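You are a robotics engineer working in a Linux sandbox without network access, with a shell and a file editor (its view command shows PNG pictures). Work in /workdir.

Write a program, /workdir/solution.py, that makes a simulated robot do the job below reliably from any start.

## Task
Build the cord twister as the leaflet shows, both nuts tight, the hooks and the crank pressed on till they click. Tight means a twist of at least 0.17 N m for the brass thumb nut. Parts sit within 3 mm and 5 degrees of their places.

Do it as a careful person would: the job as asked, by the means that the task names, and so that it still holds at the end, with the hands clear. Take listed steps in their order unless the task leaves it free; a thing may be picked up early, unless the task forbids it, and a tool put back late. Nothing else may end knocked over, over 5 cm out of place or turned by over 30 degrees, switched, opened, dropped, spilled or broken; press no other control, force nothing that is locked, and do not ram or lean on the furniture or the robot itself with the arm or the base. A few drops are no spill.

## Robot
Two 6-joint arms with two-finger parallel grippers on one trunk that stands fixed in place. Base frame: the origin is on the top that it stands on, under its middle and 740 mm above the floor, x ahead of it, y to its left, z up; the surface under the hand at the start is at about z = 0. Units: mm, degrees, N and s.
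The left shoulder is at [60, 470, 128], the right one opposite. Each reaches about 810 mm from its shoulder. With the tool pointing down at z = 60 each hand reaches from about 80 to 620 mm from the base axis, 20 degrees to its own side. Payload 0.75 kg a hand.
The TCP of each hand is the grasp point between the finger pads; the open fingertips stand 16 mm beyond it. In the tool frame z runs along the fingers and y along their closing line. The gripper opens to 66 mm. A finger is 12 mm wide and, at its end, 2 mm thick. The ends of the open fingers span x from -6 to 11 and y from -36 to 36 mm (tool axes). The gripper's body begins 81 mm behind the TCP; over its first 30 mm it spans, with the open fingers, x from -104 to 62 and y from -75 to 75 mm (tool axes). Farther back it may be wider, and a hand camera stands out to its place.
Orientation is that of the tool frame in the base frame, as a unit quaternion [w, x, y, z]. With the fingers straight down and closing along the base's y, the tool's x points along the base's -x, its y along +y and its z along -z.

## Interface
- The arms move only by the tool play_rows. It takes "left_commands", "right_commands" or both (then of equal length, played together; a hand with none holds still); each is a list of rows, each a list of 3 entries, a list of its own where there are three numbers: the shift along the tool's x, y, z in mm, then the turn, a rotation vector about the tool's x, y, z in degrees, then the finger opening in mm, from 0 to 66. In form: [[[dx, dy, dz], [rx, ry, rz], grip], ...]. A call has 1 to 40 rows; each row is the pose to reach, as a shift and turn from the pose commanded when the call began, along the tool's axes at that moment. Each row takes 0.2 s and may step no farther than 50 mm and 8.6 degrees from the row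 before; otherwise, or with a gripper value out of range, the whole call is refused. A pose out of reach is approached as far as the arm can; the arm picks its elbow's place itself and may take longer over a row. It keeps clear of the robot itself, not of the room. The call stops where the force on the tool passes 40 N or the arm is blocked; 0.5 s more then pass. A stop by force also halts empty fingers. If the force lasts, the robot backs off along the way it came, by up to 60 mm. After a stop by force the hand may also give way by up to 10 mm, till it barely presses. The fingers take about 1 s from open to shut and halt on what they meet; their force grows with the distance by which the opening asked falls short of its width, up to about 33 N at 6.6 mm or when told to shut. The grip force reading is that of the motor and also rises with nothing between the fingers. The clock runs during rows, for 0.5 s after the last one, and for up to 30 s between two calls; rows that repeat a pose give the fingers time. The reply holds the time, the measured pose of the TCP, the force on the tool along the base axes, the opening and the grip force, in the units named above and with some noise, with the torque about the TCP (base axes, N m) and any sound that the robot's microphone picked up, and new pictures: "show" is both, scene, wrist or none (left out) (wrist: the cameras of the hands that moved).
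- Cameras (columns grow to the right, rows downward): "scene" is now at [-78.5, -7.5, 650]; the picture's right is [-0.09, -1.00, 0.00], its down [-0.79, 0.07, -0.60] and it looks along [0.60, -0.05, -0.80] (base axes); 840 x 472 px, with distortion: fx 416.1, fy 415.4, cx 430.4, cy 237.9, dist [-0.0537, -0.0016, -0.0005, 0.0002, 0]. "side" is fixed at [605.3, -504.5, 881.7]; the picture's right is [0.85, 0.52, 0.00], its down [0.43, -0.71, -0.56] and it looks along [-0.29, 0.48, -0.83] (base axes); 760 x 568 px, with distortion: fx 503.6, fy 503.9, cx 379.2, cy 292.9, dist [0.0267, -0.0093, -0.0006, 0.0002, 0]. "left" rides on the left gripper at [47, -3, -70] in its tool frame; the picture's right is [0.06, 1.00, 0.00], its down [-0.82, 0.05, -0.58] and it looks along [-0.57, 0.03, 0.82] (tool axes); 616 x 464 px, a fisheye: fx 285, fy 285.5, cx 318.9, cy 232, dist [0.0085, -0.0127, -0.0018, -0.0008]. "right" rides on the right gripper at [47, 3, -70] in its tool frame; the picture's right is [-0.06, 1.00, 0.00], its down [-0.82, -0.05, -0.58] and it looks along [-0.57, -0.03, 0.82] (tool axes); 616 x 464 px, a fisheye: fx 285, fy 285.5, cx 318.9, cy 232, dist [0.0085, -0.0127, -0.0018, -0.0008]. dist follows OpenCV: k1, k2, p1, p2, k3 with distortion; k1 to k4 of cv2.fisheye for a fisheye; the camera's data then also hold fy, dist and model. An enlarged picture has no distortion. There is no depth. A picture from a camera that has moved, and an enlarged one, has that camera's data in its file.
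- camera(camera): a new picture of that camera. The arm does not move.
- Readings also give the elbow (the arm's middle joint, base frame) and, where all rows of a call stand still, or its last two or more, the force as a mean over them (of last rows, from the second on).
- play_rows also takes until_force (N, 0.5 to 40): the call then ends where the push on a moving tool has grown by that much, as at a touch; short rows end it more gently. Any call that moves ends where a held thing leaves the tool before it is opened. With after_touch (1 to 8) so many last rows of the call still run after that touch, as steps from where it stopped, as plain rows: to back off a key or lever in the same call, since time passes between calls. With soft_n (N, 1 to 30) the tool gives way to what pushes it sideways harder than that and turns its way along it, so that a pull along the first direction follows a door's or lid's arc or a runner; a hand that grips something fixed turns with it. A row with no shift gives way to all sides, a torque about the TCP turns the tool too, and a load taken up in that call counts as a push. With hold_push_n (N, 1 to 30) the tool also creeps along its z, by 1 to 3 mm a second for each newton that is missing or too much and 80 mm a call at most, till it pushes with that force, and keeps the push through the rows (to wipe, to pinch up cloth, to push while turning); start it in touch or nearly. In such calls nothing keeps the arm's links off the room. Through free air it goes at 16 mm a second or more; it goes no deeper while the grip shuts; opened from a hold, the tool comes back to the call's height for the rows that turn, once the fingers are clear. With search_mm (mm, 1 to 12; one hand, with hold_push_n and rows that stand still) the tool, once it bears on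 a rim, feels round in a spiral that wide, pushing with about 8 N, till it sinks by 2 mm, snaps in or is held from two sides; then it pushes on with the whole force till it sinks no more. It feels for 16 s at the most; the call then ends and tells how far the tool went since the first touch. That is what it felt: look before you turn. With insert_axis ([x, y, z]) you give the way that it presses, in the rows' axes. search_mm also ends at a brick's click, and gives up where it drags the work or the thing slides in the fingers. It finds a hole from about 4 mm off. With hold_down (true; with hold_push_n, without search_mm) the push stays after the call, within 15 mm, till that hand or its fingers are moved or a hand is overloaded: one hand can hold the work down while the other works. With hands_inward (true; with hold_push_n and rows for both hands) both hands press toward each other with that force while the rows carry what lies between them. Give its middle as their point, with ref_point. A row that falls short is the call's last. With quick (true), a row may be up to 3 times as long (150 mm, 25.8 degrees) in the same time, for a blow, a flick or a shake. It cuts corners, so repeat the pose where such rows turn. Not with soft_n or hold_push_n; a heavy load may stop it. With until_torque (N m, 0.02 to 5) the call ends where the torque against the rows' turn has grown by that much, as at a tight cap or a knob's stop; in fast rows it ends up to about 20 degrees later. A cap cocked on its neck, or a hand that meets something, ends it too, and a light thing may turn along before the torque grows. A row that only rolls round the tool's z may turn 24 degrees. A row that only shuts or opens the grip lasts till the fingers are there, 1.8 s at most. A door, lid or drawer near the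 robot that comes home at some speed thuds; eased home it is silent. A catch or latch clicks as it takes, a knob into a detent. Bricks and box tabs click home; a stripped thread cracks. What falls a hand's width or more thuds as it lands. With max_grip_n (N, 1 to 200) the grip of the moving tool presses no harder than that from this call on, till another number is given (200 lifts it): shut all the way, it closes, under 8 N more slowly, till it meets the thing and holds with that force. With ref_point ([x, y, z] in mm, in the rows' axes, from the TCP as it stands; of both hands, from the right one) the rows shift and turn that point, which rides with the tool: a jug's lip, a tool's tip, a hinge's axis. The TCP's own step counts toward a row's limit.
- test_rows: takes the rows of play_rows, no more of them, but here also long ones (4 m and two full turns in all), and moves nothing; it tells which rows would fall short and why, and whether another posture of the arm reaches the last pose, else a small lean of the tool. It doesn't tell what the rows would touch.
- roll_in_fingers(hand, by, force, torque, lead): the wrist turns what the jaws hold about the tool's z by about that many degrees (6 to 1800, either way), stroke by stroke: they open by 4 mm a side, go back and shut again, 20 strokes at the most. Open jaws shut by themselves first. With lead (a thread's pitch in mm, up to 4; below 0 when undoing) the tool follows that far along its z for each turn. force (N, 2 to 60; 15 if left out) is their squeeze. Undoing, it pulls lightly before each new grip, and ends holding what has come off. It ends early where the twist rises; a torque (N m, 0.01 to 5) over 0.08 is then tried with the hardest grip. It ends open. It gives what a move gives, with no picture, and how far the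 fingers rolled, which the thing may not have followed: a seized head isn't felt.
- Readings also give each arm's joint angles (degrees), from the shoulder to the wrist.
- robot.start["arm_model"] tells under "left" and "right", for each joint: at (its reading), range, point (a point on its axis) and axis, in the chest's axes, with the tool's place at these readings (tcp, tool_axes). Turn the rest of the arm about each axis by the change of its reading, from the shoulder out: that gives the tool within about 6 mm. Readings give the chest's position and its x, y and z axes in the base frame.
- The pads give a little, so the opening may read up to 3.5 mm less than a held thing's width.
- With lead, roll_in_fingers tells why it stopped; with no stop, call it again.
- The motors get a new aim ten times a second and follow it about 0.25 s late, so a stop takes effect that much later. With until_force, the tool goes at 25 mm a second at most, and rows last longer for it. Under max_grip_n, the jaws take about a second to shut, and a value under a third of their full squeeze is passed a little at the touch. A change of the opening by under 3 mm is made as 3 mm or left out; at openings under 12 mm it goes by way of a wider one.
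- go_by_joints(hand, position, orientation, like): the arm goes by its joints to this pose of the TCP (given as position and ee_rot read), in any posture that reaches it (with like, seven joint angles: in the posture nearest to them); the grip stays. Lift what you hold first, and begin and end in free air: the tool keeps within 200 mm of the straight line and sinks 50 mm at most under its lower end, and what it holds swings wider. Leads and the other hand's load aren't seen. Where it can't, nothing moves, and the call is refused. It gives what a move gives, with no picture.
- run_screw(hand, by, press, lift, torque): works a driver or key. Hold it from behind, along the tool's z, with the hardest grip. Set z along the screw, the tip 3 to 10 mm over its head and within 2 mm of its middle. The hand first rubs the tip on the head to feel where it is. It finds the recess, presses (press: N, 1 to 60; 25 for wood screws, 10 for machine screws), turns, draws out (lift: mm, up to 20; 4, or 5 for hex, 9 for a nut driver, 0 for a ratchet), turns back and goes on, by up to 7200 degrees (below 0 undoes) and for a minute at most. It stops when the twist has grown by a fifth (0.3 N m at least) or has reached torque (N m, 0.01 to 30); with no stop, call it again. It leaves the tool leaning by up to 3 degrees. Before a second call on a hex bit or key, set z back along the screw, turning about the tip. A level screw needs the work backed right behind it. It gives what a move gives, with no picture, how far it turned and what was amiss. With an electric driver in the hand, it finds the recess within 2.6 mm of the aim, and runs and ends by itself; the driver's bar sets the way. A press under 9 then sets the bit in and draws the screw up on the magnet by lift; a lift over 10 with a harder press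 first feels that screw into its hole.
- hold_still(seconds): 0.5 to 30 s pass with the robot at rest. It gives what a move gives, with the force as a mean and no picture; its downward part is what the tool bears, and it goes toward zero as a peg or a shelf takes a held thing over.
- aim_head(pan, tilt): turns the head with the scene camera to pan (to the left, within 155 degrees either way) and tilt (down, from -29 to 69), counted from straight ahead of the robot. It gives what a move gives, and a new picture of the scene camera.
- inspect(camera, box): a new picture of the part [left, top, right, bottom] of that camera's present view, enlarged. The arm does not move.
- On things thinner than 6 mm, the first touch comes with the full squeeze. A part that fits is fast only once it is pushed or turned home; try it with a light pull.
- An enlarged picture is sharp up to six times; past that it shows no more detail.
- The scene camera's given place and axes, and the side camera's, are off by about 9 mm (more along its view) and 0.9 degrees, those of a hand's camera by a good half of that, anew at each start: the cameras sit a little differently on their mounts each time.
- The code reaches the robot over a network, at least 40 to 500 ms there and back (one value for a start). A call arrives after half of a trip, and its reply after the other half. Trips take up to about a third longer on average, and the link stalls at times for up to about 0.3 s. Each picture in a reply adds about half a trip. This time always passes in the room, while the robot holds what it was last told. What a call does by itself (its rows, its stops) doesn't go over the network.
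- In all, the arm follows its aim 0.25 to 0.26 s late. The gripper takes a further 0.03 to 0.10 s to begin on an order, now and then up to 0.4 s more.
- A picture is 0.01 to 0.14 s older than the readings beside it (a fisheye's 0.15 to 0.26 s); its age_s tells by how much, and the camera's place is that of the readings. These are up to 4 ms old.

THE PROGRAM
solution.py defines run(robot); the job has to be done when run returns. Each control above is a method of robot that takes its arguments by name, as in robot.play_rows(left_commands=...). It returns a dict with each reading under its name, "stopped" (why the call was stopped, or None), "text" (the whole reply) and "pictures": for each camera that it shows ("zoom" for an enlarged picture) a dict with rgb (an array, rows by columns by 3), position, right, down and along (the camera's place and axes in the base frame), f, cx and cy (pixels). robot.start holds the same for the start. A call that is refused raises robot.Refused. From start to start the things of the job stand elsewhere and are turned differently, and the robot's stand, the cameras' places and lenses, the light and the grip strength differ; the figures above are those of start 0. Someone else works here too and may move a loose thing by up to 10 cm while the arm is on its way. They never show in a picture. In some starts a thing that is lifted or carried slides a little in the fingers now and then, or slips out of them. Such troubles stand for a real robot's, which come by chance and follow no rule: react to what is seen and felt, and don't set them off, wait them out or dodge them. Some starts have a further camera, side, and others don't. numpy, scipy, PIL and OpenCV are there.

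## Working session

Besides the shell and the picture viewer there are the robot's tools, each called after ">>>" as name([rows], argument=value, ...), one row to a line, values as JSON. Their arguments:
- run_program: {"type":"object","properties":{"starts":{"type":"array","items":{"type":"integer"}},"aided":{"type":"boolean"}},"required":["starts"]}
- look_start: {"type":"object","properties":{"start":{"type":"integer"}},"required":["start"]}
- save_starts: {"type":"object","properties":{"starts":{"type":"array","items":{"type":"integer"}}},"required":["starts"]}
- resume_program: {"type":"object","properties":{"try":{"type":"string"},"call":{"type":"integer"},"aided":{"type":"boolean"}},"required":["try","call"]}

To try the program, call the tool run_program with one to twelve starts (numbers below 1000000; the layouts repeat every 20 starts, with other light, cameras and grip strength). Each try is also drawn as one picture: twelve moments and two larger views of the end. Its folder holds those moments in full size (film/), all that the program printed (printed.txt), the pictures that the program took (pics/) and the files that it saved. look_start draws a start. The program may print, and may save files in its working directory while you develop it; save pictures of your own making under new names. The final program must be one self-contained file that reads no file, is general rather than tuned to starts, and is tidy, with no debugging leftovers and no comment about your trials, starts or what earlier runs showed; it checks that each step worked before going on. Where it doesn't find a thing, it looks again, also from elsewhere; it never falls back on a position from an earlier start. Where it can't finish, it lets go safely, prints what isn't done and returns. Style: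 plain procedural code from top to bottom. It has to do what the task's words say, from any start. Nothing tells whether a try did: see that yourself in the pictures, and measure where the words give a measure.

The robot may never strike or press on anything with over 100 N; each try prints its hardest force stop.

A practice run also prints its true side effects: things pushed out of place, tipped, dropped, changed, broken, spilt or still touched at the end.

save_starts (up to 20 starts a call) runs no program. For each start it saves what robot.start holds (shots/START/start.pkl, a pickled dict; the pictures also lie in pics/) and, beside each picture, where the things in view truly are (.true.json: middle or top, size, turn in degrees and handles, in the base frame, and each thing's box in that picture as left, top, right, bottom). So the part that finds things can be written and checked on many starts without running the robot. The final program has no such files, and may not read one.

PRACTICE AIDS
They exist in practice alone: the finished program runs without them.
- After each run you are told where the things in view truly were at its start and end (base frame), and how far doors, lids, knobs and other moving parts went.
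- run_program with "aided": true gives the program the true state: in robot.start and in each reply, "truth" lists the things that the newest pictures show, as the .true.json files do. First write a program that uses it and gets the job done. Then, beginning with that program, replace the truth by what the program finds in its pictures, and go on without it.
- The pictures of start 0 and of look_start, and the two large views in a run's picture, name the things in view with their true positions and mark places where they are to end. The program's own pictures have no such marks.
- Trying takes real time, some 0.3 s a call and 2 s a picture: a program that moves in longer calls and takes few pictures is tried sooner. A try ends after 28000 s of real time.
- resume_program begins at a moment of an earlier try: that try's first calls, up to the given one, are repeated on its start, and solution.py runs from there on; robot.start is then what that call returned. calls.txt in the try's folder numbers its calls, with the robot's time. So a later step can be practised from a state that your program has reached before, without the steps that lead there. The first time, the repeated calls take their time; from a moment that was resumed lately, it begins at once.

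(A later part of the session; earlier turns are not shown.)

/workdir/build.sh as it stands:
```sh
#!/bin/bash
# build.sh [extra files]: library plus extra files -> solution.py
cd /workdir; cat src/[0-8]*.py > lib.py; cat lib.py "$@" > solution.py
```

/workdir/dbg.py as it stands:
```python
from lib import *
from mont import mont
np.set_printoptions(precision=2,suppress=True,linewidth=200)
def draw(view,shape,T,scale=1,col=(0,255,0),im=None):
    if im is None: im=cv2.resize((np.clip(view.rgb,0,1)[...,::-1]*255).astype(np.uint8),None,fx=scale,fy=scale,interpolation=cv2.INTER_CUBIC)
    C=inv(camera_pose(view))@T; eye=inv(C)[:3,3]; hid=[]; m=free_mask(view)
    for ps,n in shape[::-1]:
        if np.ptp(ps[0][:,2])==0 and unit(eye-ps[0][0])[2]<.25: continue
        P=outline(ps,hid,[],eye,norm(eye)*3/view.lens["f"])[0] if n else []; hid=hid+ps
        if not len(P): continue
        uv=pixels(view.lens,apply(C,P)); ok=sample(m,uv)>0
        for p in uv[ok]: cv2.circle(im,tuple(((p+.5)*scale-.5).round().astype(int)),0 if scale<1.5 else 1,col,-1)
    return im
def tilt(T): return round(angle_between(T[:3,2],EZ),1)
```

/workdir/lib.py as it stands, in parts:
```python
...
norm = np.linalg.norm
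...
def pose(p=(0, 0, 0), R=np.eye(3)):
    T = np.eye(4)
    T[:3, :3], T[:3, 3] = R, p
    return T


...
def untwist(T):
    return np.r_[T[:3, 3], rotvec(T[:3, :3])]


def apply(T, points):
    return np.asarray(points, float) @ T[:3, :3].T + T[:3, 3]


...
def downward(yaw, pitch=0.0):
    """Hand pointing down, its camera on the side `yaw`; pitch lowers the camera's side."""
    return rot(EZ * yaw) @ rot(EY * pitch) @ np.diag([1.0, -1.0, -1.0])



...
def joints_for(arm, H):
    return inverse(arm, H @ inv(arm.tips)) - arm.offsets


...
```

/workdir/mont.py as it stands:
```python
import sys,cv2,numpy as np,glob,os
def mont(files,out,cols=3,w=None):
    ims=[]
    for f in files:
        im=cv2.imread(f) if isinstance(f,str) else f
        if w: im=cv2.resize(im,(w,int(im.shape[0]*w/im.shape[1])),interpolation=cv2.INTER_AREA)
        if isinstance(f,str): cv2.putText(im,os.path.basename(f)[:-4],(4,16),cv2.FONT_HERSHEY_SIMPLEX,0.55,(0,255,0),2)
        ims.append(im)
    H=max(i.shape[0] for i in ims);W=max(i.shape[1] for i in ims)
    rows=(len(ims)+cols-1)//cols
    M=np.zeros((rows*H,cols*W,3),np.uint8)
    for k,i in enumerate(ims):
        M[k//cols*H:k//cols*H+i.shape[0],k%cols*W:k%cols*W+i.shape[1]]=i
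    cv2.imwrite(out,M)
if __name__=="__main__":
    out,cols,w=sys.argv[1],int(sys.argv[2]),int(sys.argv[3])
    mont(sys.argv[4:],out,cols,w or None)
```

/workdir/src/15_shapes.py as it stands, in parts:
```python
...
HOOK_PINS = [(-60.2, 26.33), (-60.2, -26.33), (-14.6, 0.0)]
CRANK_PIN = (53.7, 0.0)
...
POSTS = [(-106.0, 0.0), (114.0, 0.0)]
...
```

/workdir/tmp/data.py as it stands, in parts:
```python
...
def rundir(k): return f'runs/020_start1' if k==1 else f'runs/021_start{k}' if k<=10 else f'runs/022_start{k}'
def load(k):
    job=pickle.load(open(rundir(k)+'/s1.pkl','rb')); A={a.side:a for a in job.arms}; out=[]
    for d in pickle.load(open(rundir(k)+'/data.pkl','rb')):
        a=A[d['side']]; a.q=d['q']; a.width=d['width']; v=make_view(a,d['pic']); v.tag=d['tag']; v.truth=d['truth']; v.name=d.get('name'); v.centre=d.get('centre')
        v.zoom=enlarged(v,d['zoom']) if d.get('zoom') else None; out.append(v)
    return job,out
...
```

View /workdir/start0/pics/000_scene.png

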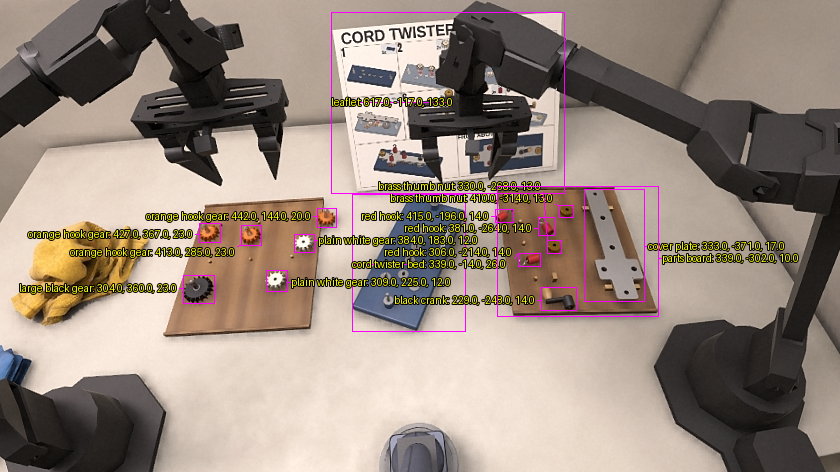

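```bash
cd /workdir && for f in dev/t6.py dev/t7.py dev/t8.py dev/t9.py dev/t10.py; do echo "#### $f"; cat $f; done; cat tmp/ed.py py
```

```text
#### dev/t6.py
def main(robot):
    job=load_state(robot,"/workdir/runs/012_start0/s1.pkl")
    for s in job.sightings: s.fit.in_camera=s.fit.in_camera@pose((0,0,1))
    solve_calibration(job)
    arm=job.arms[0]; arm.aim=arm.q.copy()
    for name,p,pin in (("orange gear",(434,360,8),HOOK_PINS[0]),("orange gear",(449,138,3),HOOK_PINS[1]),("black gear",(317,280,8),CRANK_PIN)):
        shape=SHAPES[name]; pitch=10 if name[0]=="b" else 0
        set_opening(arm,24)
        travel(arm,camera_at(arm,np.array(p),150,180,20),90); v=look(arm)
        f=max((track(v,shape,pose(p,rot(t)@rot(EZ*a)),(3,3,3,4,4,8),(6,4,3,2)) for a in (0,8,15,22) for t in ((0,0,0),(14,0,0),(-14,0,0),(0,14,0))),key=lambda f:f.support)
        f=track(zoom(v,apply(f.pose,[0,0,8]),60),shape,f.pose,(2,2,4,3,3,5),(3,2,1.2,1)); T=f.pose
        print(name,"%.2f"%f.support,T[:3,3],angle_between(T[:3,2],EZ))
        H=pose(apply(T,[0,0,14]),turn_onto(EZ,T[:3,2])@downward(180,pitch))
        n=robot.n; line_up(arm,H,32,1.2); P(arm,"hover %d"%(robot.n-n),H)
        print(lower(arm,H[2,3]),end=" "); P(arm,"low",H)
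        close_fingers(arm); P(arm,"shut",H)
        held=inv(hand_pose(arm))@T
        G=job.bed@pose((*pin,WASHER_TOP)); H=pose(apply(G,[0,0,12]),downward(125,pitch))
        travel(arm,shifted(H,EZ*55),90); v=look(arm)
        bed=bed_now(job,v,[apply(hand_pose(arm)@held,cylinder(25,0,12))]); held=in_hand(arm,name,held,v,60)
        per=20 if name[0]=="b" else 30; T=hand_pose(arm)@held
        want=heading(bed[:,0])+(0 if name[0]=="b" else wrap(-176+25,30))
        goal=pose(apply(bed,[*pin,30]),rot(EZ*(heading(T[:,0])+wrap(want-heading(T[:,0]),per)))); H=goal@inv(held)
        n=robot.n; line_up(arm,H,12); P(arm,"hover %d"%(robot.n-n),H)
        print(lower(arm,H[2,3]-4),end=" "); P(arm,"low",H)
        press(arm,6); P(arm,"press",H)
        set_opening(arm,arm.width+12); P(arm,"open",H)
        move(arm,shifted(hand_pose(arm),EZ*50)); look(arm)
    park(arm); save_state(job,"s1.pkl")
    arm=job.arms[1]; arm.aim=arm.q.copy(); set_opening(arm,54); name="plate"
    T=flat_pose(329.5,-373.8,14.4,-5.5)
    travel(arm,camera_at(arm,apply(T,[0,0,0]),190,90,0),90); v=look(arm)
    f=track(v,SHAPES[name],T,(3,3,3,1,1,2),(6,4,3,2)); T=f.pose; print(name,"%.2f"%f.support,untwist(T))
    H=T@pose((-3,0,-4),downward(180))
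    line_up(arm,H,25,1.2); P(arm,"hover",H); lower(arm,H[2,3]); P(arm,"low",H); close_fingers(arm); P(arm,"shut",H)
    held=inv(hand_pose(arm))@T
    G=job.bed@pose((0,0,STUD_TOP)); travel(arm,shifted(G@inv(held),EZ*25),90); v=look(arm); P(arm,"carried")
    f=track(v,SHAPES[name],hand_pose(arm)@held,(3,3,3,3,3,3),(8,6,4,3,2)); new=inv(hand_pose(arm))@f.pose; print("held %.2f"%f.support,untwist(inv(held)@new),np.sqrt(np.diag(inv(f.information)))); held=new
    bed=bed_now(job,v,[apply(f.pose,p) for p in SHAPES[name][0][0]])
    H=bed@pose((0,0,STUD_TOP))@inv(held)
    n=robot.n; line_up(arm,H,12,0.9,apply(held,[(*p,0) for p in POSTS])); P(arm,"hover %d"%(robot.n-n),H); look(arm)
    print(lower(arm,H[2,3]-4),end=" "); P(arm,"low",H)
    press(arm,8,15); P(arm,"press",H); look(arm)
    set_opening(arm,arm.width+10); P(arm,"open",H)
    move(arm,shifted(hand_pose(arm),EZ*70)); look(arm); save_state(job,"s2.pkl")
#### dev/t7.py
def main(robot):
    job=load_state(robot,"/workdir/runs/014_start0/s2.pkl")
    arm=job.arms[1]; name="nut"; shape=SHAPES[name]; p=np.array([331.5,-270.5,7])
    set_opening(arm,42)
    travel(arm,camera_at(arm,p,150,180,20),90); v=look(arm)
    f=track(v,shape,flat_pose(*p),(3,3,3,2,2,.1),(6,4,3,2)); f=track(zoom(v,apply(f.pose,[0,0,8]),50),shape,f.pose,(2,2,4,3,3,.1),(3,2,1.2,1)); T=f.pose
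    print(name,"%.2f"%f.support,T[:3,3],angle_between(T[:3,2],EZ))
    H=pose(apply(T,[0,0,4]),downward(180))
    line_up(arm,H,25,.7); lower(arm,H[2,3]); P(arm,"low",H); close_fingers(arm); P(arm,"shut",H)
    held=inv(hand_pose(arm))@T
    G=job.bed@pose((*POSTS[0],STUD_TOP)); H=pose(apply(G,[0,0,4]),downward(240))
    travel(arm,shifted(H,EZ*30),90); v=look(arm)
    bed=bed_now(job,v,[apply(job.bed@pose((0,0,POST_TOP)),p) for p in SHAPES["plate"][0][0]]); held=in_hand(arm,name,held,v,40,spread=(2,2,2,3,3,.1))
    H=pose(apply(bed,[*POSTS[0],STUD_TOP])-H[:3,:3]@held[:3,3],H[:3,:3])
    line_up(arm,H,12,.5); P(arm,"hover",H); lower(arm,H[2,3]-2); P(arm,"low",H); press(arm,5); P(arm,"press",H); look(arm)
    save_state(job,"s1.pkl")
    for k in range(4):
        r=robot.roll_in_fingers(hand="right",by=1800,lead=1.0,torque=0.22,force=15); take_reading(arm,r); arm.aim=arm.q.copy(); arm.opening=arm.width
        P(arm,"roll",H); print(r["stopped"],[k for k in r if "left" not in k and "right" not in k],r["right_ft_torque"],r["right_joint angles"],r["text"][-300:] if k==0 else ""); look(arm)
        if r["stopped"]: break
    move(arm,shifted(hand_pose(arm),EZ*50)); v=look(arm); zoom(v,apply(bed,[*POSTS[0],45]),50)
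    save_state(job,"s2.pkl")
#### dev/t8.py
def roll(arm,angle,step,**o):
    n=int(abs(angle)/step)+1
    rows=[[[0,0,0],[0,0,float(a)],float(arm.opening)] for a in np.linspace(0,angle,n+1)[1:]]
    take_reading(arm,arm.robot.play_rows(**{arm.side+"_commands":rows},**o))
    arm.aim[5]+=angle
    if arm.reply["stopped"]: arm.aim=arm.q.copy()
def nut(robot):
    t=min((t for t in robot.truth if "nut" in t["name"]),key=lambda t:t["centre"][0]); return t["centre"],t["yaw"],t["tilt"]
def main(robot):
    job=load_state(robot,"/workdir/runs/016_start0/s1.pkl")
    arm=job.arms[1]
    post=apply(job.bed,[*POSTS[0],42])
    H=hand_pose(arm); H=pose(post+H[:3,0]*3.5,downward(heading(H[:,0])))
    line_up(arm,H,4,.5); lower(arm,H[2,3],0.5); P(arm,"low",H); look(arm); print(nut(robot))
    for k in range(3):
        close_fingers(arm,15); q0=arm.q[5]; w=arm.width
        roll(arm,150-arm.aim[5],8,until_torque=0.1); P(arm,"roll %.0f"%(arm.q[5]-q0)); print(w,arm.reply["stopped"],arm.reply["right_ft_torque"],arm.reply["right_grasp_force"])
        st=arm.reply["stopped"]
        look(arm); print(nut(robot),arm.reply["right_ft_torque"])
        if st: break
        set_opening(arm,32); roll(arm,-150-arm.aim[5],22)
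    save_state(job,"s1.pkl")
    close_fingers(arm)
    for k in range(16):
        roll(arm,2.0,2.5); take_reading(arm,robot.hold_still(seconds=.5)); t=arm.reply["right_ft_torque"][2]; tx=txt(arm); look(arm); print("%.1f %.1f"%(arm.aim[5],arm.q[5]),t,nut(robot)[1],tx)
        if abs(t)>1.0: break
#### dev/t9.py
def main(robot):
    job=load_state(robot,"/workdir/runs/014_start0/s2.pkl")
    arm=job.arms[1]; name="hook"; shape=SHAPES[name]; p=np.array([308,-216,15.]); wire=103
    set_opening(arm,32)
    travel(arm,camera_at(arm,p,150,180,20),90); v=look(arm)
    f=track(v,shape,lying(p,wire,0,(0,0,20)),(3,3,3,4,4,.1),(8,6,4,3,2)); f=track(zoom(v,apply(f.pose,[0,0,15]),55),shape,f.pose,(2,2,3,4,4,.1),(3,2,1.2,1)); T=f.pose
    print(name,"%.2f"%f.support,apply(T,[0,0,12]),T[:3,2])
    H=pose(apply(T,[0,0,12]),downward(heading(T[:,2]),45))@pose((0,0,2.5))
    travel(arm,shifted(H,EZ*30),90); look(arm)
    line_up(arm,H,22,1.0); lower(arm,H[2,3],1); P(arm,"low",H); look(arm); close_fingers(arm); P(arm,"shut",H)
    held=inv(hand_pose(arm))@T
    pin=apply(job.bed,[*HOOK_PINS[0],STUD_TOP])
    def target(pin,held,yaw):
        R=downward(yaw,-45); R=turn_onto(R@held[:3,2],EZ)@R
        return pose(pin-R@held[:3,3],R)
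    H=target(pin,held,100); print(joints_for(arm,H))
    move(arm,shifted(hand_pose(arm),EZ*110)); travel(arm,shifted(H,EZ*30),130); v=look(arm)
    bed=bed_now(job,v,[apply(job.bed@pose((0,0,POST_TOP)),p) for p in SHAPES["plate"][0][0]]); held=in_hand(arm,name,held,v,40,(0,0,14),spread=(2,2,2,4,4,.1))
    H=target(apply(bed,[*HOOK_PINS[0],STUD_TOP]),held,100)
    line_up(arm,H,12,.6,[held[:3,3]]); P(arm,"hover",H); look(arm); lower(arm,H[2,3]-3); P(arm,"low",H); look(arm); print(near(robot,name,pin))
    save_state(job,"s1.pkl")
    for F in (4,10,16,22,28):
        press(arm,F); P(arm,"press %d"%F,H); print(snd(arm)); c="click" in arm.reply["text"]; look(arm); print(near(robot,name,pin))
        if c: break
    set_opening(arm,28); move(arm,shifted(hand_pose(arm),EZ*60)); v=look(arm); zoom(v,pin,60); print(near(robot,name,pin))
    save_state(job,"s2.pkl")
#### dev/t10.py
def main(robot):
    job=load_state(robot,"/workdir/runs/010_start0/s1.pkl"); L,R=job.arms
    travel(L,pose((330,110,120),downward(180))); out=[]
    for yaw in (180,270,90):
        travel(L,pose((330,110,120),downward(yaw))); take_reading(L,robot.hold_still(seconds=.5))
        if yaw==180:
            H=camera_at(R,np.array([340,110,230.]),330,255,80); print(joints_for(R,H)); travel(R,H)
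        v=look(R); z=zoom(v,np.array([340,110,230.]),300); out.append((hand_pose(L),camera_pose(v),z.lens,z.rgb))
    _pickle.dump(out,open("g.pkl","wb"))
def sub(f,a,b):
    s=open(f).read(); assert s.count(a)==1,(f,a,s.count(a)); open(f,'w').write(s.replace(a,b))
#!/bin/bash
cd /workdir; rm -f tmp/m.png; PYTHONPATH=/workdir:$PYTHONPATH exec python "$@"
```

```bash
cd /workdir && ls runs; ls tmp; cat runs/022_start11/printed.txt; cat tmp/fitall.py; ls pics; python -c "
import pickle
t=pickle.load(open('tmp/truth20.pkl','rb'))
print(type(t)); 
k=list(t)[0] if isinstance(t,dict) else 0
for x in (t[k].values() if isinstance(t[k],dict) else t[k]): print(x)
"
```

```text
002_start0
003_start0
004_start0
005_start0
006_start0
006_start1
007_start1
008_start0
008_start8
009_start0
009_start3
010_start0
010_start13
011_start0
012_start0
013_start0
013_start25
014_start0
015_start0
016_start0
017_start0
018_start0
019_start0
020_start1
020_start12
021_start0
021_start10
021_start2
021_start3
021_start4
021_start5
021_start6
021_start7
021_start8
021_start9
022_start11
022_start12
022_start13
022_start14
022_start15
022_start16
022_start17
022_start18
022_start19
a.png
a.py
an.py
b.png
b.py
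bedba.py
bedba2.py
c.py
cal.py
crankf.py
data.py
ed.py
feas.py
fing.pkl
fing.py
fing2.py
fitall.py
grip.py
hookf.py
leaf.py
m.png
m0.png
m12.png
m18.png
m6.png
nutf.py
nutm.py
nutviews.pkl
ortho.py
stiff.py
t_cal.py
t_geo.py
t_parts.py
truth20.pkl
views.pkl
views.py
views2.pkl
True 17 1 5.0 [325.3  60.1 174.5] t123
STATE s1.pkl at call 79
t208
from tmp.data import *
import time,sys
K={'white':(WHITE_GEAR,(0,0,6)),'orange':(ORANGE_GEAR,(0,0,17)),'black gear':(BLACK_GEAR,(0,0,17)),'nut':(NUT,(0,0,7)),'red':(HOOK,(0,0,19.3)),'crank':(CRANK,(14,0,20))}
ims=[];R={};bad=[]
for k in range(20):
  job,V=load(k)
  for v in V:
    if v.zoom is None: continue
    n=[n for n in K if n in v.name][0]; kind,c0=K[n]
    if n not in sys.argv[1:] and sys.argv[1:]: continue
    t=min((t for t in v.truth if t['name']==v.name),key=lambda t:norm(np.array(t['centre'])-v.centre))
    c=np.array(t['centre'][:2]); g=level_grid(c-70,c+70,13,1.); sc=likeness(v,kind,g); sc[norm(g[...,:2]-c,axis=2)>(35 if n=='crank' else 24)]=-1
    p=g[np.unravel_index(sc.argmax(),sc.shape)]; t0=time.time()
    f=fit_resting(v.zoom,kind,p)
    e=wrap(heading(f.pose[:,2])-t['yaw']+90) if n in('red','crank') else 0
    r=(abs(tilt(f.pose)-t['tilt']),apply(f.pose,c0)[2]-t['centre'][2],f.support,abs(e),time.time()-t0,sc.max()); R.setdefault(n,[]).append(r)
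    im=cv2.resize(draw(v.zoom,kind.shape,f.pose),(230,230),interpolation=cv2.INTER_AREA); cv2.putText(im,f'{k} s{f.support:.2f} t{r[0]:.0f} z{r[1]:.1f}',(2,14),0,.5,(0,0,255),1); ims.append(im); bad.append(r[0]/3+abs(r[1])/2+r[3]/5+3*(1-r[2]))
for n,E in R.items():
  E=np.array(E); print(n,'tilt',np.percentile(E[:,0],[50,90,100]),'z',np.percentile(E[:,1],[0,10,50,90,100]),'sup',np.percentile(E[:,2],[0,10,50]),'yaw',E[:,3].max().round(),'t',E[:,4].mean().round(1),'sc',E[:,5].min().round(2))
mont([ims[i] for i in np.argsort(bad)[::-1][:14]],'tmp/m.png',7)
<class 'dict'>
{'name': 'cord twister bed', 'centre': [339.0, -14.0, 26.0], 'size': [260.0, 116.0, 52.0], 'yaw': -25.0, 'tilt': 0, 'foot_top_z': [0.0, 52.0], 'box': [343, 261, 453, 370]}
{'name': 'plain white gear', 'centre': [384.0, 183.0, 12.0], 'size': [34.0, 34.0, 12.0], 'yaw': -176.0, 'tilt': 0, 'foot_top_z': [6.0, 18.0], 'box': [448, 245, 464, 259]}
{'name': 'plain white gear', 'centre': [309.0, 225.0, 12.0], 'size': [34.0, 34.0, 12.0], 'yaw': 8.0, 'tilt': 0, 'foot_top_z': [6.0, 18.0], 'box': [427, 219, 443, 234]}
{'name': 'orange hook gear', 'centre': [427.0, 367.0, 23.0], 'size': [34.0, 34.0, 34.0], 'yaw': -110.0, 'tilt': 0, 'foot_top_z': [6.0, 40.0], 'box': [499, 198, 515, 214]}
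{'name': 'orange hook gear', 'centre': [442.0, 144.0, 20.0], 'size': [34.0, 34.0, 34.0], 'yaw': -16.0, 'tilt': 14, 'foot_top_z': [-1.0, 42.0], 'box': [464, 267, 480, 283]}
{'name': 'orange hook gear', 'centre': [413.0, 285.0, 23.0], 'size': [34.0, 34.0, 34.0], 'yaw': -134.0, 'tilt': 0, 'foot_top_z': [6.0, 40.0], 'box': [480, 218, 495, 234]}
{'name': 'large black gear', 'centre': [304.0, 360.0, 23.0], 'size': [49.0, 49.0, 34.0], 'yaw': 26.0, 'tilt': 0, 'foot_top_z': [6.0, 40.0], 'box': [449, 181, 470, 199]}
{'name': 'cover plate', 'centre': [333.0, -371.0, 17.0], 'size': [244.0, 76.0, 6.0], 'yaw': -5.0, 'tilt': 0, 'foot_top_z': [14.0, 20.0], 'box': [225, 406, 344, 509]}
{'name': 'brass thumb nut', 'centre': [410.0, -314.0, 13.0], 'size': [24.0, 24.0, 14.0], 'yaw': 80.0, 'tilt': 0, 'foot_top_z': [6.0, 20.0], 'box': [332, 442, 346, 457]}
{'name': 'brass thumb nut', 'centre': [330.0, -268.0, 13.0], 'size': [24.0, 24.0, 14.0], 'yaw': -156.0, 'tilt': 0, 'foot_top_z': [6.0, 20.0], 'box': [311, 397, 324, 411]}
{'name': 'red hook', 'centre': [306.0, -214.0, 14.0], 'size': [16.0, 16.0, 40.0], 'yaw': -167.0, 'tilt': 90, 'foot_top_z': [3.0, 25.0], 'box': [316, 366, 329, 386]}
{'name': 'red hook', 'centre': [415.0, -196.0, 14.0], 'size': [16.0, 16.0, 40.0], 'yaw': 34.0, 'tilt': 90, 'foot_top_z': [2.0, 25.0], 'box': [373, 384, 382, 406]}
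{'name': 'red hook', 'centre': [381.0, -264.0, 14.0], 'size': [16.0, 16.0, 40.0], 'yaw': 108.0, 'tilt': 90, 'foot_top_z': [3.0, 25.0], 'box': [329, 411, 351, 421]}
{'name': 'black crank', 'centre': [229.0, -248.0, 14.0], 'size': [46.0, 18.0, 40.0], 'yaw': 91.0, 'tilt': 89, 'foot_top_z': [4.0, 25.0], 'box': [264, 357, 295, 379]}
{'name': 'parts board', 'centre': [339.0, -302.0, 10.0], 'size': [240.0, 280.0, 19.0], 'yaw': -95.0, 'tilt': 0, 'foot_top_z': [0.0, 19.0], 'box': [206, 335, 413, 535]}
{'name': 'leaflet', 'centre': [617.0, -117.0, 133.0], 'size': [420.0, 193.0, 265.0], 'yaw': -87.0, 'tilt': 0, 'foot_top_z': [0.0, 265.0], 'box': [395, 260, 613, 564]}
```

```bash
cd /workdir && cat tmp/leaf.py; cat runs/018_start0/printed.txt; ls runs/018_start0 runs/018_start0/pics; cat runs/017_start0/printed.txt; cat runs/019_start0/printed.txt; ls runs/002_start0/pics runs/003_start0/pics
```

```text
from dbg import *
import pickle
T=pickle.load(open('tmp/truth20.pkl','rb'))
T=T if isinstance(T,list) else [T[k] for k in sorted(T)]
for k,th in enumerate(T):
    th=list(th.values()) if isinstance(th,dict) else th
    l=[t for t in th if 'leaflet' in t['name']]; b=[t for t in th if t['name'].endswith('bed')]
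    far=max((t['centre'] for t in th if any(n in t['name'] for n in ('gear','nut','hook'))),key=lambda c:c[0])
    B=flat_pose(*b[0]['centre'][:2],0,b[0]['yaw']) if b else None
    print(k,l and (l[0]['centre'],l[0]['size'],l[0]['yaw']),'bed',b and (b[0]['centre'][:2],b[0]['yaw']),B is not None and apply(B,[114,0,0])[:2].round(),far[:2])
print(set(t['name'] for th in T for t in (th.values() if isinstance(th,dict) else th)))
hook 0.87 [ 311.7 -225.    12. ] [-0.2  1.  -0. ]
low z12.0 d[0.9 0.9 1.7] F [3.4 8.  0.5] w 32.4 
shut z11.9 d[0.5 1.  1.7] F [3.1 6.3 0.8] w 14.5 
[53.  26.9 96.  60.8 38.5 87.9]
bed 0.80 69 [ 0.3 -1.8 -0.2 -0.  -0.1 -0.2]
held 0.41 [-2.2  0.6  2.1  6.9  3.9  0. ] [-8.2 -1.3  4.4]
hover z73.1 d[ 1.1  0.7 12.1] F [-1.2  0.7 -0.8] w 14.5 
low z62.3 d[0.  0.8 1.4] F [ 3.1  4.1 -1.3] w 14.5 
([296.0, 34.0, 72.0], 173.0, 8)
STATE s1.pkl at call 39
press 4 z63.6 d[1.3 3.1 2.6] F [-1.4 -1.9  7.2] w 14.5 
["right joints allow a turn about the tool's z of: [110.0, -240.0]"]
([297.0, 36.0, 73.0], 173.0, 10)
press 10 z63.8 d[1.6 4.  2.8] F [-0.7 -3.9 12.3] w 14.5 
["right joints allow a turn about the tool's z of: [110.0, -240.0]"]
([297.0, 37.0, 73.0], 173.0, 10)
press 16 z64.1 d[2.4 5.8 3.1] F [-1.8 -7.  17.9] w 14.7 
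["right joints allow a turn about the tool's z of: [110.0, -230.0]"]
([296.0, 37.0, 36.0], -177.0, 8)
press 22 z62.1 d[2.3 9.6 1.1] F [-4.7 -7.5 23.2] w 14.7 
["right joints allow a turn about the tool's z of: [120.0, -230.0]"]
([296.0, 37.0, 36.0], -178.0, 8)
press 28 z47.7 d[ -1.1  15.4 -13.3] F [-7.5 -8.9 33.1] w 14.5 
["right joints allow a turn about the tool's z of: [120.0, -220.0]"]
([297.0, 36.0, 36.0], -175.0, 4)
([296.0, 35.0, 35.0], -176.0, 0)
STATE s2.pkl at call 59
runs/018_start0:
calls.txt
film
film.png
log.pkl
pics
printed.txt
s1.pkl
s2.pkl
solution.py

runs/018_start0/pics:
415_right.json
415_right.png
420_right.json
420_right.png
421_zoom.json
421_zoom.png
425_right.json
425_right.png
434_right.json
434_right.png
441_right.json
441_right.png
442_zoom.json
442_zoom.png
449_right.json
449_right.png
455_right.json
455_right.png
458_right.json
458_right.png
461_right.json
461_right.png
465_right.json
465_right.png
468_right.json
468_right.png
471_right.json
471_right.png
475_right.json
475_right.png
476_zoom.json
476_zoom.png
low z41.5 d[ 0.4  0.1 -0.5] F [ 1.9  5.5 -2.5] w 32.7 
([242.0, 31.0, 44.0], -33.0, 0)
roll 89 z41.6  F [2.3 4.3 0.6] w 21.4 
22.8 stopped in row 13 (right hand): the torque grew by the amount asked; the commanded pose is now the measured one [-0.25, 0.12, -0.11] 12.4
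([242.0, 32.0, 44.0], -99.0, 0) [0.01, -0.18, -0.02]
STATE s1.pkl at call 12
-58.1 -60.1 0.19 -100.0 
-56.1 -58.0 0.21 -101.0 
-54.1 -56.7 0.32 -102.0 
-52.1 -54.4 0.25 -103.0 
-50.1 -52.0 0.23 -103.0 
-48.1 -48.9 0.01 -103.0 
-46.1 -47.2 -0.03 -103.0 
-44.1 -45.5 0.07 -103.0 
-42.1 -43.5 0.11 -103.0 
-40.1 -41.7 0.11 -103.0 
-38.1 -40.3 0.2 -103.0 
-36.1 -38.1 0.16 -103.0 
-34.1 -36.1 0.2 -104.0 
-32.8 -32.8 -0.03 -98.0 
-30.8 -31.0 0.01 -98.0 
-28.8 -29.4 0.1 -98.0 
[  43.2  -18.9  137.6  114.4   35.7 -126.3]
runs/002_start0/pics:
000_left.json
000_left.png
000_right.json
000_right.png
000_scene.json
000_scene.png
000_side.json
000_side.png
001_scene.json
001_scene.png
002_zoom.json
002_zoom.png
003_zoom.json
003_zoom.png
004_zoom.json
004_zoom.png
005_zoom.json
005_zoom.png
006_zoom.json
006_zoom.png
007_zoom.json
007_zoom.png
008_zoom.json
008_zoom.png
009_zoom.json
009_zoom.png

runs/003_start0/pics:
000_left.json
000_left.png
000_right.json
000_right.png
000_scene.json
000_scene.png
000_side.json
000_side.png
001_right.json
001_right.png
002_zoom.json
002_zoom.png
003_zoom.json
003_zoom.png
004_right.json
004_right.png
005_zoom.json
005_zoom.png
008_right.json
008_right.png
009_right.json
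009_right.png
010_zoom.json
010_zoom.png
011_right.json
011_right.png
013_left.json
013_left.png
014_zoom.json
014_zoom.png
015_left.json
015_left.png
016_zoom.json
016_zoom.png
017_left.json
017_left.png
019_zoom.json
019_zoom.png
```

```bash
cd /workdir && ./build.sh dev/log.py && python mont.py tmp/m.png 3 640 runs/002_start0/pics/00{2,3,4,5,6,7,8,9}_zoom.png; python mont.py tmp/a.png 4 480 runs/018_start0/pics/{425,434,441,449,455,461,471}_right.png runs/018_start0/pics/476_zoom.png
```

```text
(no output)
```

View /workdir/tmp/m.png

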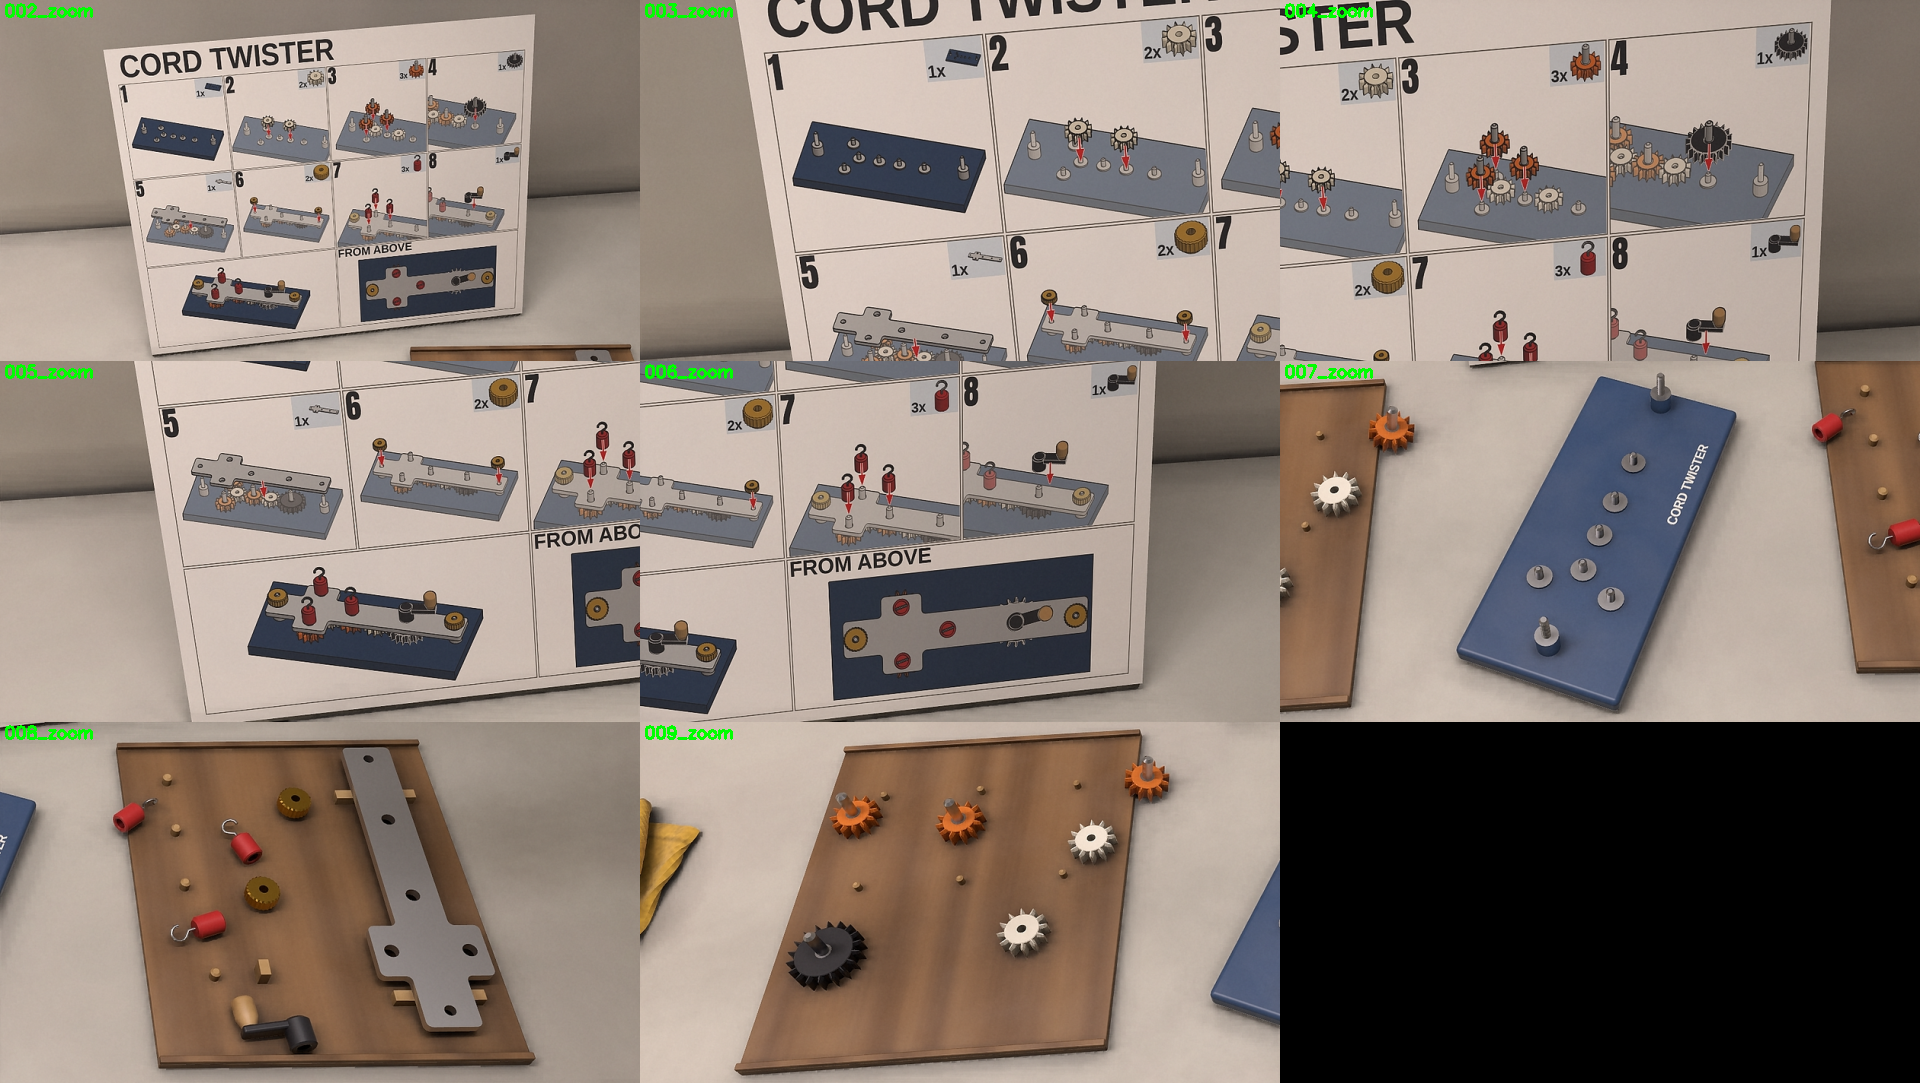

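View /workdir/tmp/a.png

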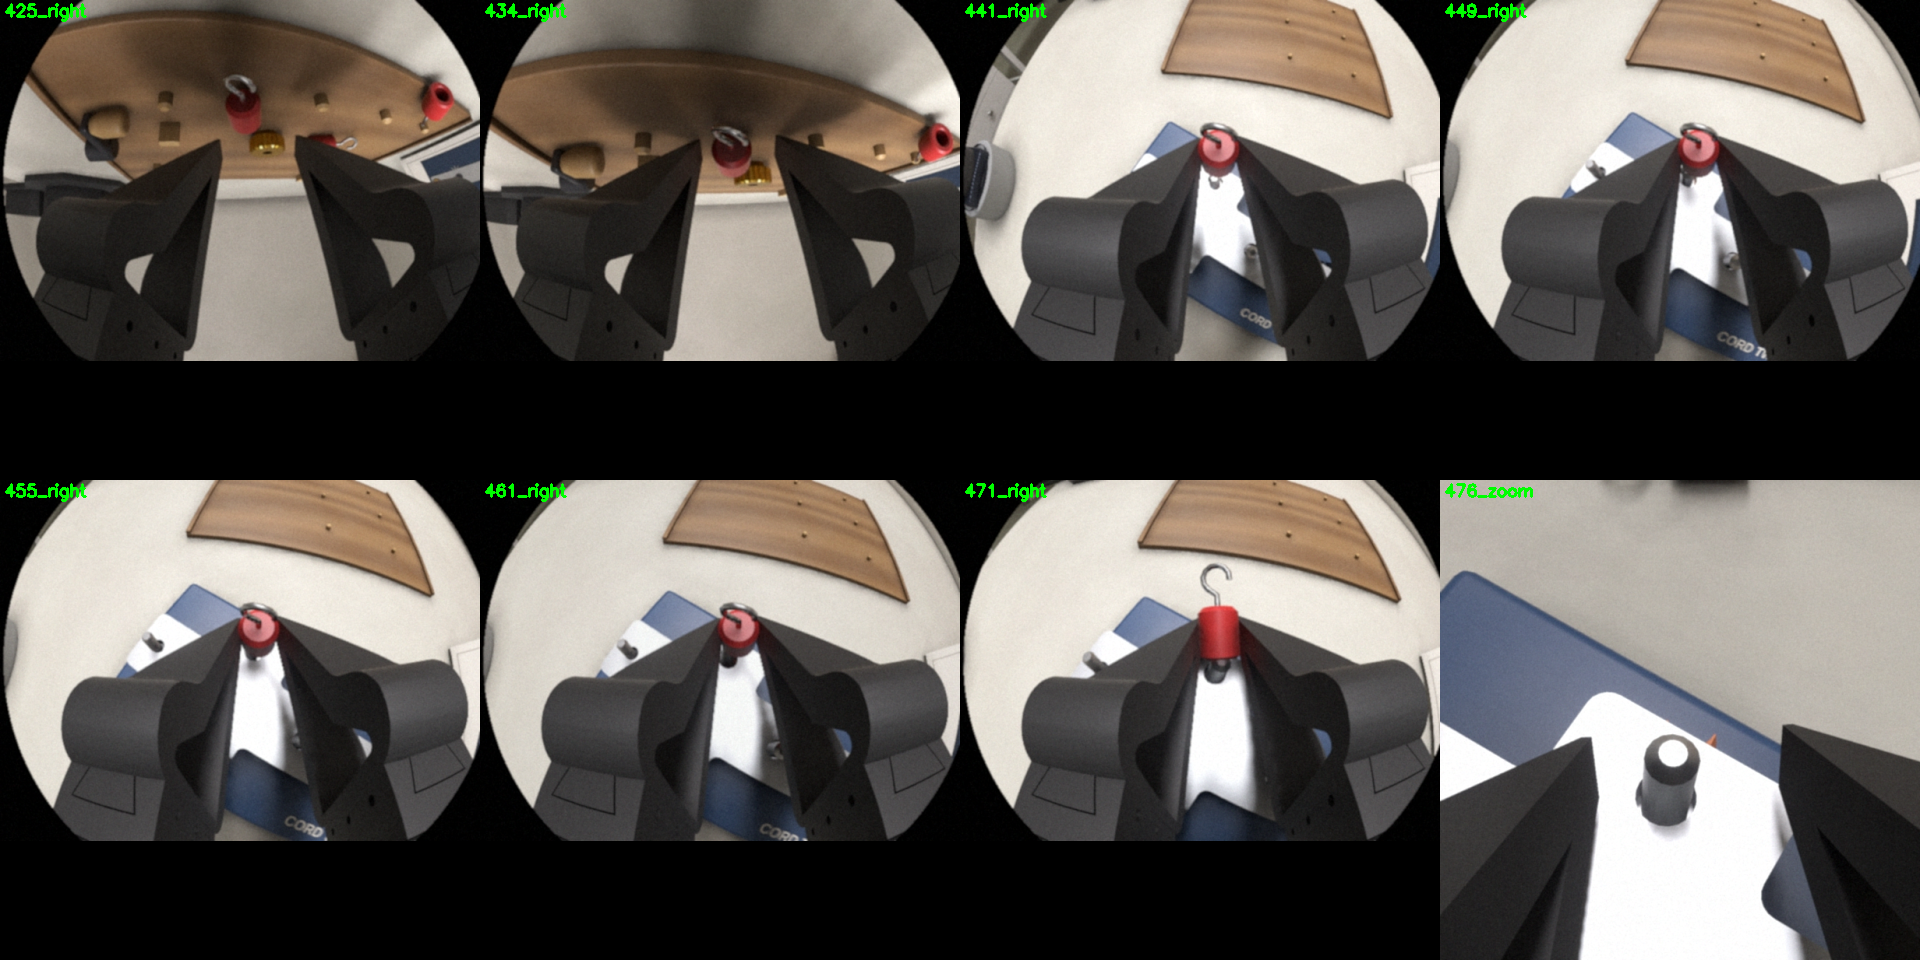

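```bash
cd /workdir && cat tmp/t_parts.py; cat > tmp/reach.py <<'E'
from tmp.data import *
for k in range(20):
    job=pickle.load(open(rundir(k)+'/s1.pkl','rb'))
    out=[]
    for p,z in [(p,42) for p in POSTS]+[(p,50) for p in HOOK_PINS+[CRANK_PIN]]:
        w=apply(job.bed,[*p,z])
        out.append("%3.0f/%3.0f"%tuple(norm(w[:2]-a.points[1][:2]) for a in job.arms)+" e%2.0f"%max(joints_for(a,pose(w,downward(180)))[2] for a in job.arms))
    print(k,untwist(job.bed)[[0,1,5]].round(),out,job.depth.__round__())
E
./py tmp/reach.py
```

```text
import sys,pickle,time; sys.path.insert(0,'.')
from dbg import *
job=pickle.load(open("runs/011_start0/s1.pkl","rb")); C=pickle.load(open("runs/011_start0/close.pkl","rb"))
ims=[]
lying=lambda p,yaw,roll,c:pose(p,rot(EZ*yaw)@rot(EY*90)@rot(EZ*roll))@pose(-np.array(c))
for k,name,Ts in [(k,n,[flat_pose(*C[k][1][:2]+d,6,a) for a in np.arange(0,per,per/4)]) for k,n,per,d in ((0,"white gear",30,[3,0]),(1,"white gear",30,[3,0]),(2,"orange gear",30,[3,0]),(3,"orange gear",30,[3,0]),(4,"black gear",20,[3,0]),(6,"nut",1,0),(7,"nut",1,0))]+[(k,"hook",[lying(C[k][1],103,0,(0,0,20))]) for k in (8,9,10)]+[(k,"crank",[lying(C[k][1],1,90,(14,0,20))]) for k in (13,14,15,16)]+[(17,"plate",[flat_pose(333,-373,14,-5.5)])]:
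    n,p,ai,v,z=C[k]; v.arm=job.arms[ai]; v.channels={}; zv=enlarged(v,z); t=time.time()
    f=max((track(v,SHAPES[name],T,(3,3,3,5,5,8),(6,4,3,2)) for T in Ts),key=lambda f:f.support)
    g=track(zv,SHAPES[name],f.pose,(2,2,4,5,5,5),(3,2,1.2,1))
    print(k,name,"%.2f"%f.support,f.pose[:3,3],tilt(f.pose),"| %.2f"%g.support,g.pose[:3,3],tilt(g.pose),np.sqrt(np.diag(inv(g.information+1e-4*np.eye(6))))[:5],round(time.time()-t,2))
    ims.append(draw(zv,SHAPES[name],g.pose,1.2))
mont(ims,"tmp/a.png",5)
0 [342. -17. -26.] ['479/533 e80', '660/558 e48', '498/557 e73', '530/504 e71', '550/533 e60', '607/542 e55'] 506
1 [376.  92. -90.] ['418/739 e99', '584/548 e53', '468/710 e84', '430/687 e95', '482/658 e80', '535/598 e60'] 470
2 [ 278.   28. -105.] ['419/648 e98', '584/431 e94', '469/607 e83', '431/600 e94', '482/557 e79', '535/490 e76'] 470
3 [290.  10. -30.] ['430/550 e95', '612/536 e59', '450/566 e89', '482/514 e79', '502/533 e72', '560/531 e61'] 470
4 [317.  36. 172.] ['576/610 e35', '442/542 e92', '563/566 e44', '525/614 e63', '513/572 e68', '472/553 e82'] 471
5 [328. -32.  41.] ['602/413 e100', '554/623 e50', '561/466 e85', '611/448 e90', '573/499 e73', '559/565 e46'] 488
6 [ 308.   44. -159.] ['520/653 e66', '489/493 e78', '531/600 e60', '481/633 e79', '496/582 e74', '488/533 e77'] 475
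7 [295. -33. -17.] ['490/487 e78', '637/531 e62', '496/515 e74', '538/462 e86', '545/494 e75', '592/510 e69'] 470
8 [267. -16. -18.] ['466/498 e85', '609/525 e64', '470/522 e83', '513/469 e83', '519/498 e73', '565/508 e69'] 470
9 [257. -31.  30.] ['564/400 e103', '533/578 e61', '525/451 e89', '576/417 e98', '541/469 e83', '533/526 e63'] 470
10 [284. -16. -35.] ['447/533 e91', '636/502 e73', '470/544 e83', '499/493 e76', '523/509 e70', '582/501 e73'] 470
11 [325.  60. 174.] ['560/638 e47', '427/562 e96', '547/593 e53', '509/640 e70', '497/598 e74', '457/575 e87'] 484
12 [358.  75.  21.] ['478/544 e81', '537/712 e58', '457/595 e87', '509/558 e70', '492/610 e76', '512/663 e68'] 521
13 [321.  34.  76.] ['587/465 e85', '435/679 e93', '535/503 e72', '569/516 e67', '518/554 e66', '472/620 e82'] 470
14 [278.  52.  -4.] ['426/541 e96', '540/612 e58', '420/575 e97', '467/524 e84', '464/561 e85', '502/586 e72'] 470
15 [352.   6. 155.] ['640/580 e32', '456/558 e88', '613/543 e55', '588/594 e16', '561/561 e46', '504/556 e72'] 517
16 [308.  33.  -2.] ['456/526 e87', '571/616 e39', '450/564 e88', '498/514 e73', '495/554 e74', '533/584 e59'] 472
17 [279. -39.  17.] ['552/417 e98', '578/568 e41', '524/465 e84', '577/423 e96', '552/473 e81', '562/522 e64'] 470
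18 [260.  28.  11.] ['473/487 e82', '522/607 e64', '449/530 e89', '501/483 e77', '482/529 e78', '499/568 e72'] 470
19 [323.  -3. 164.] ['620/571 e40', '468/521 e85', '602/529 e61', '568/578 e41', '551/540 e57', '505/526 e72'] 485
```

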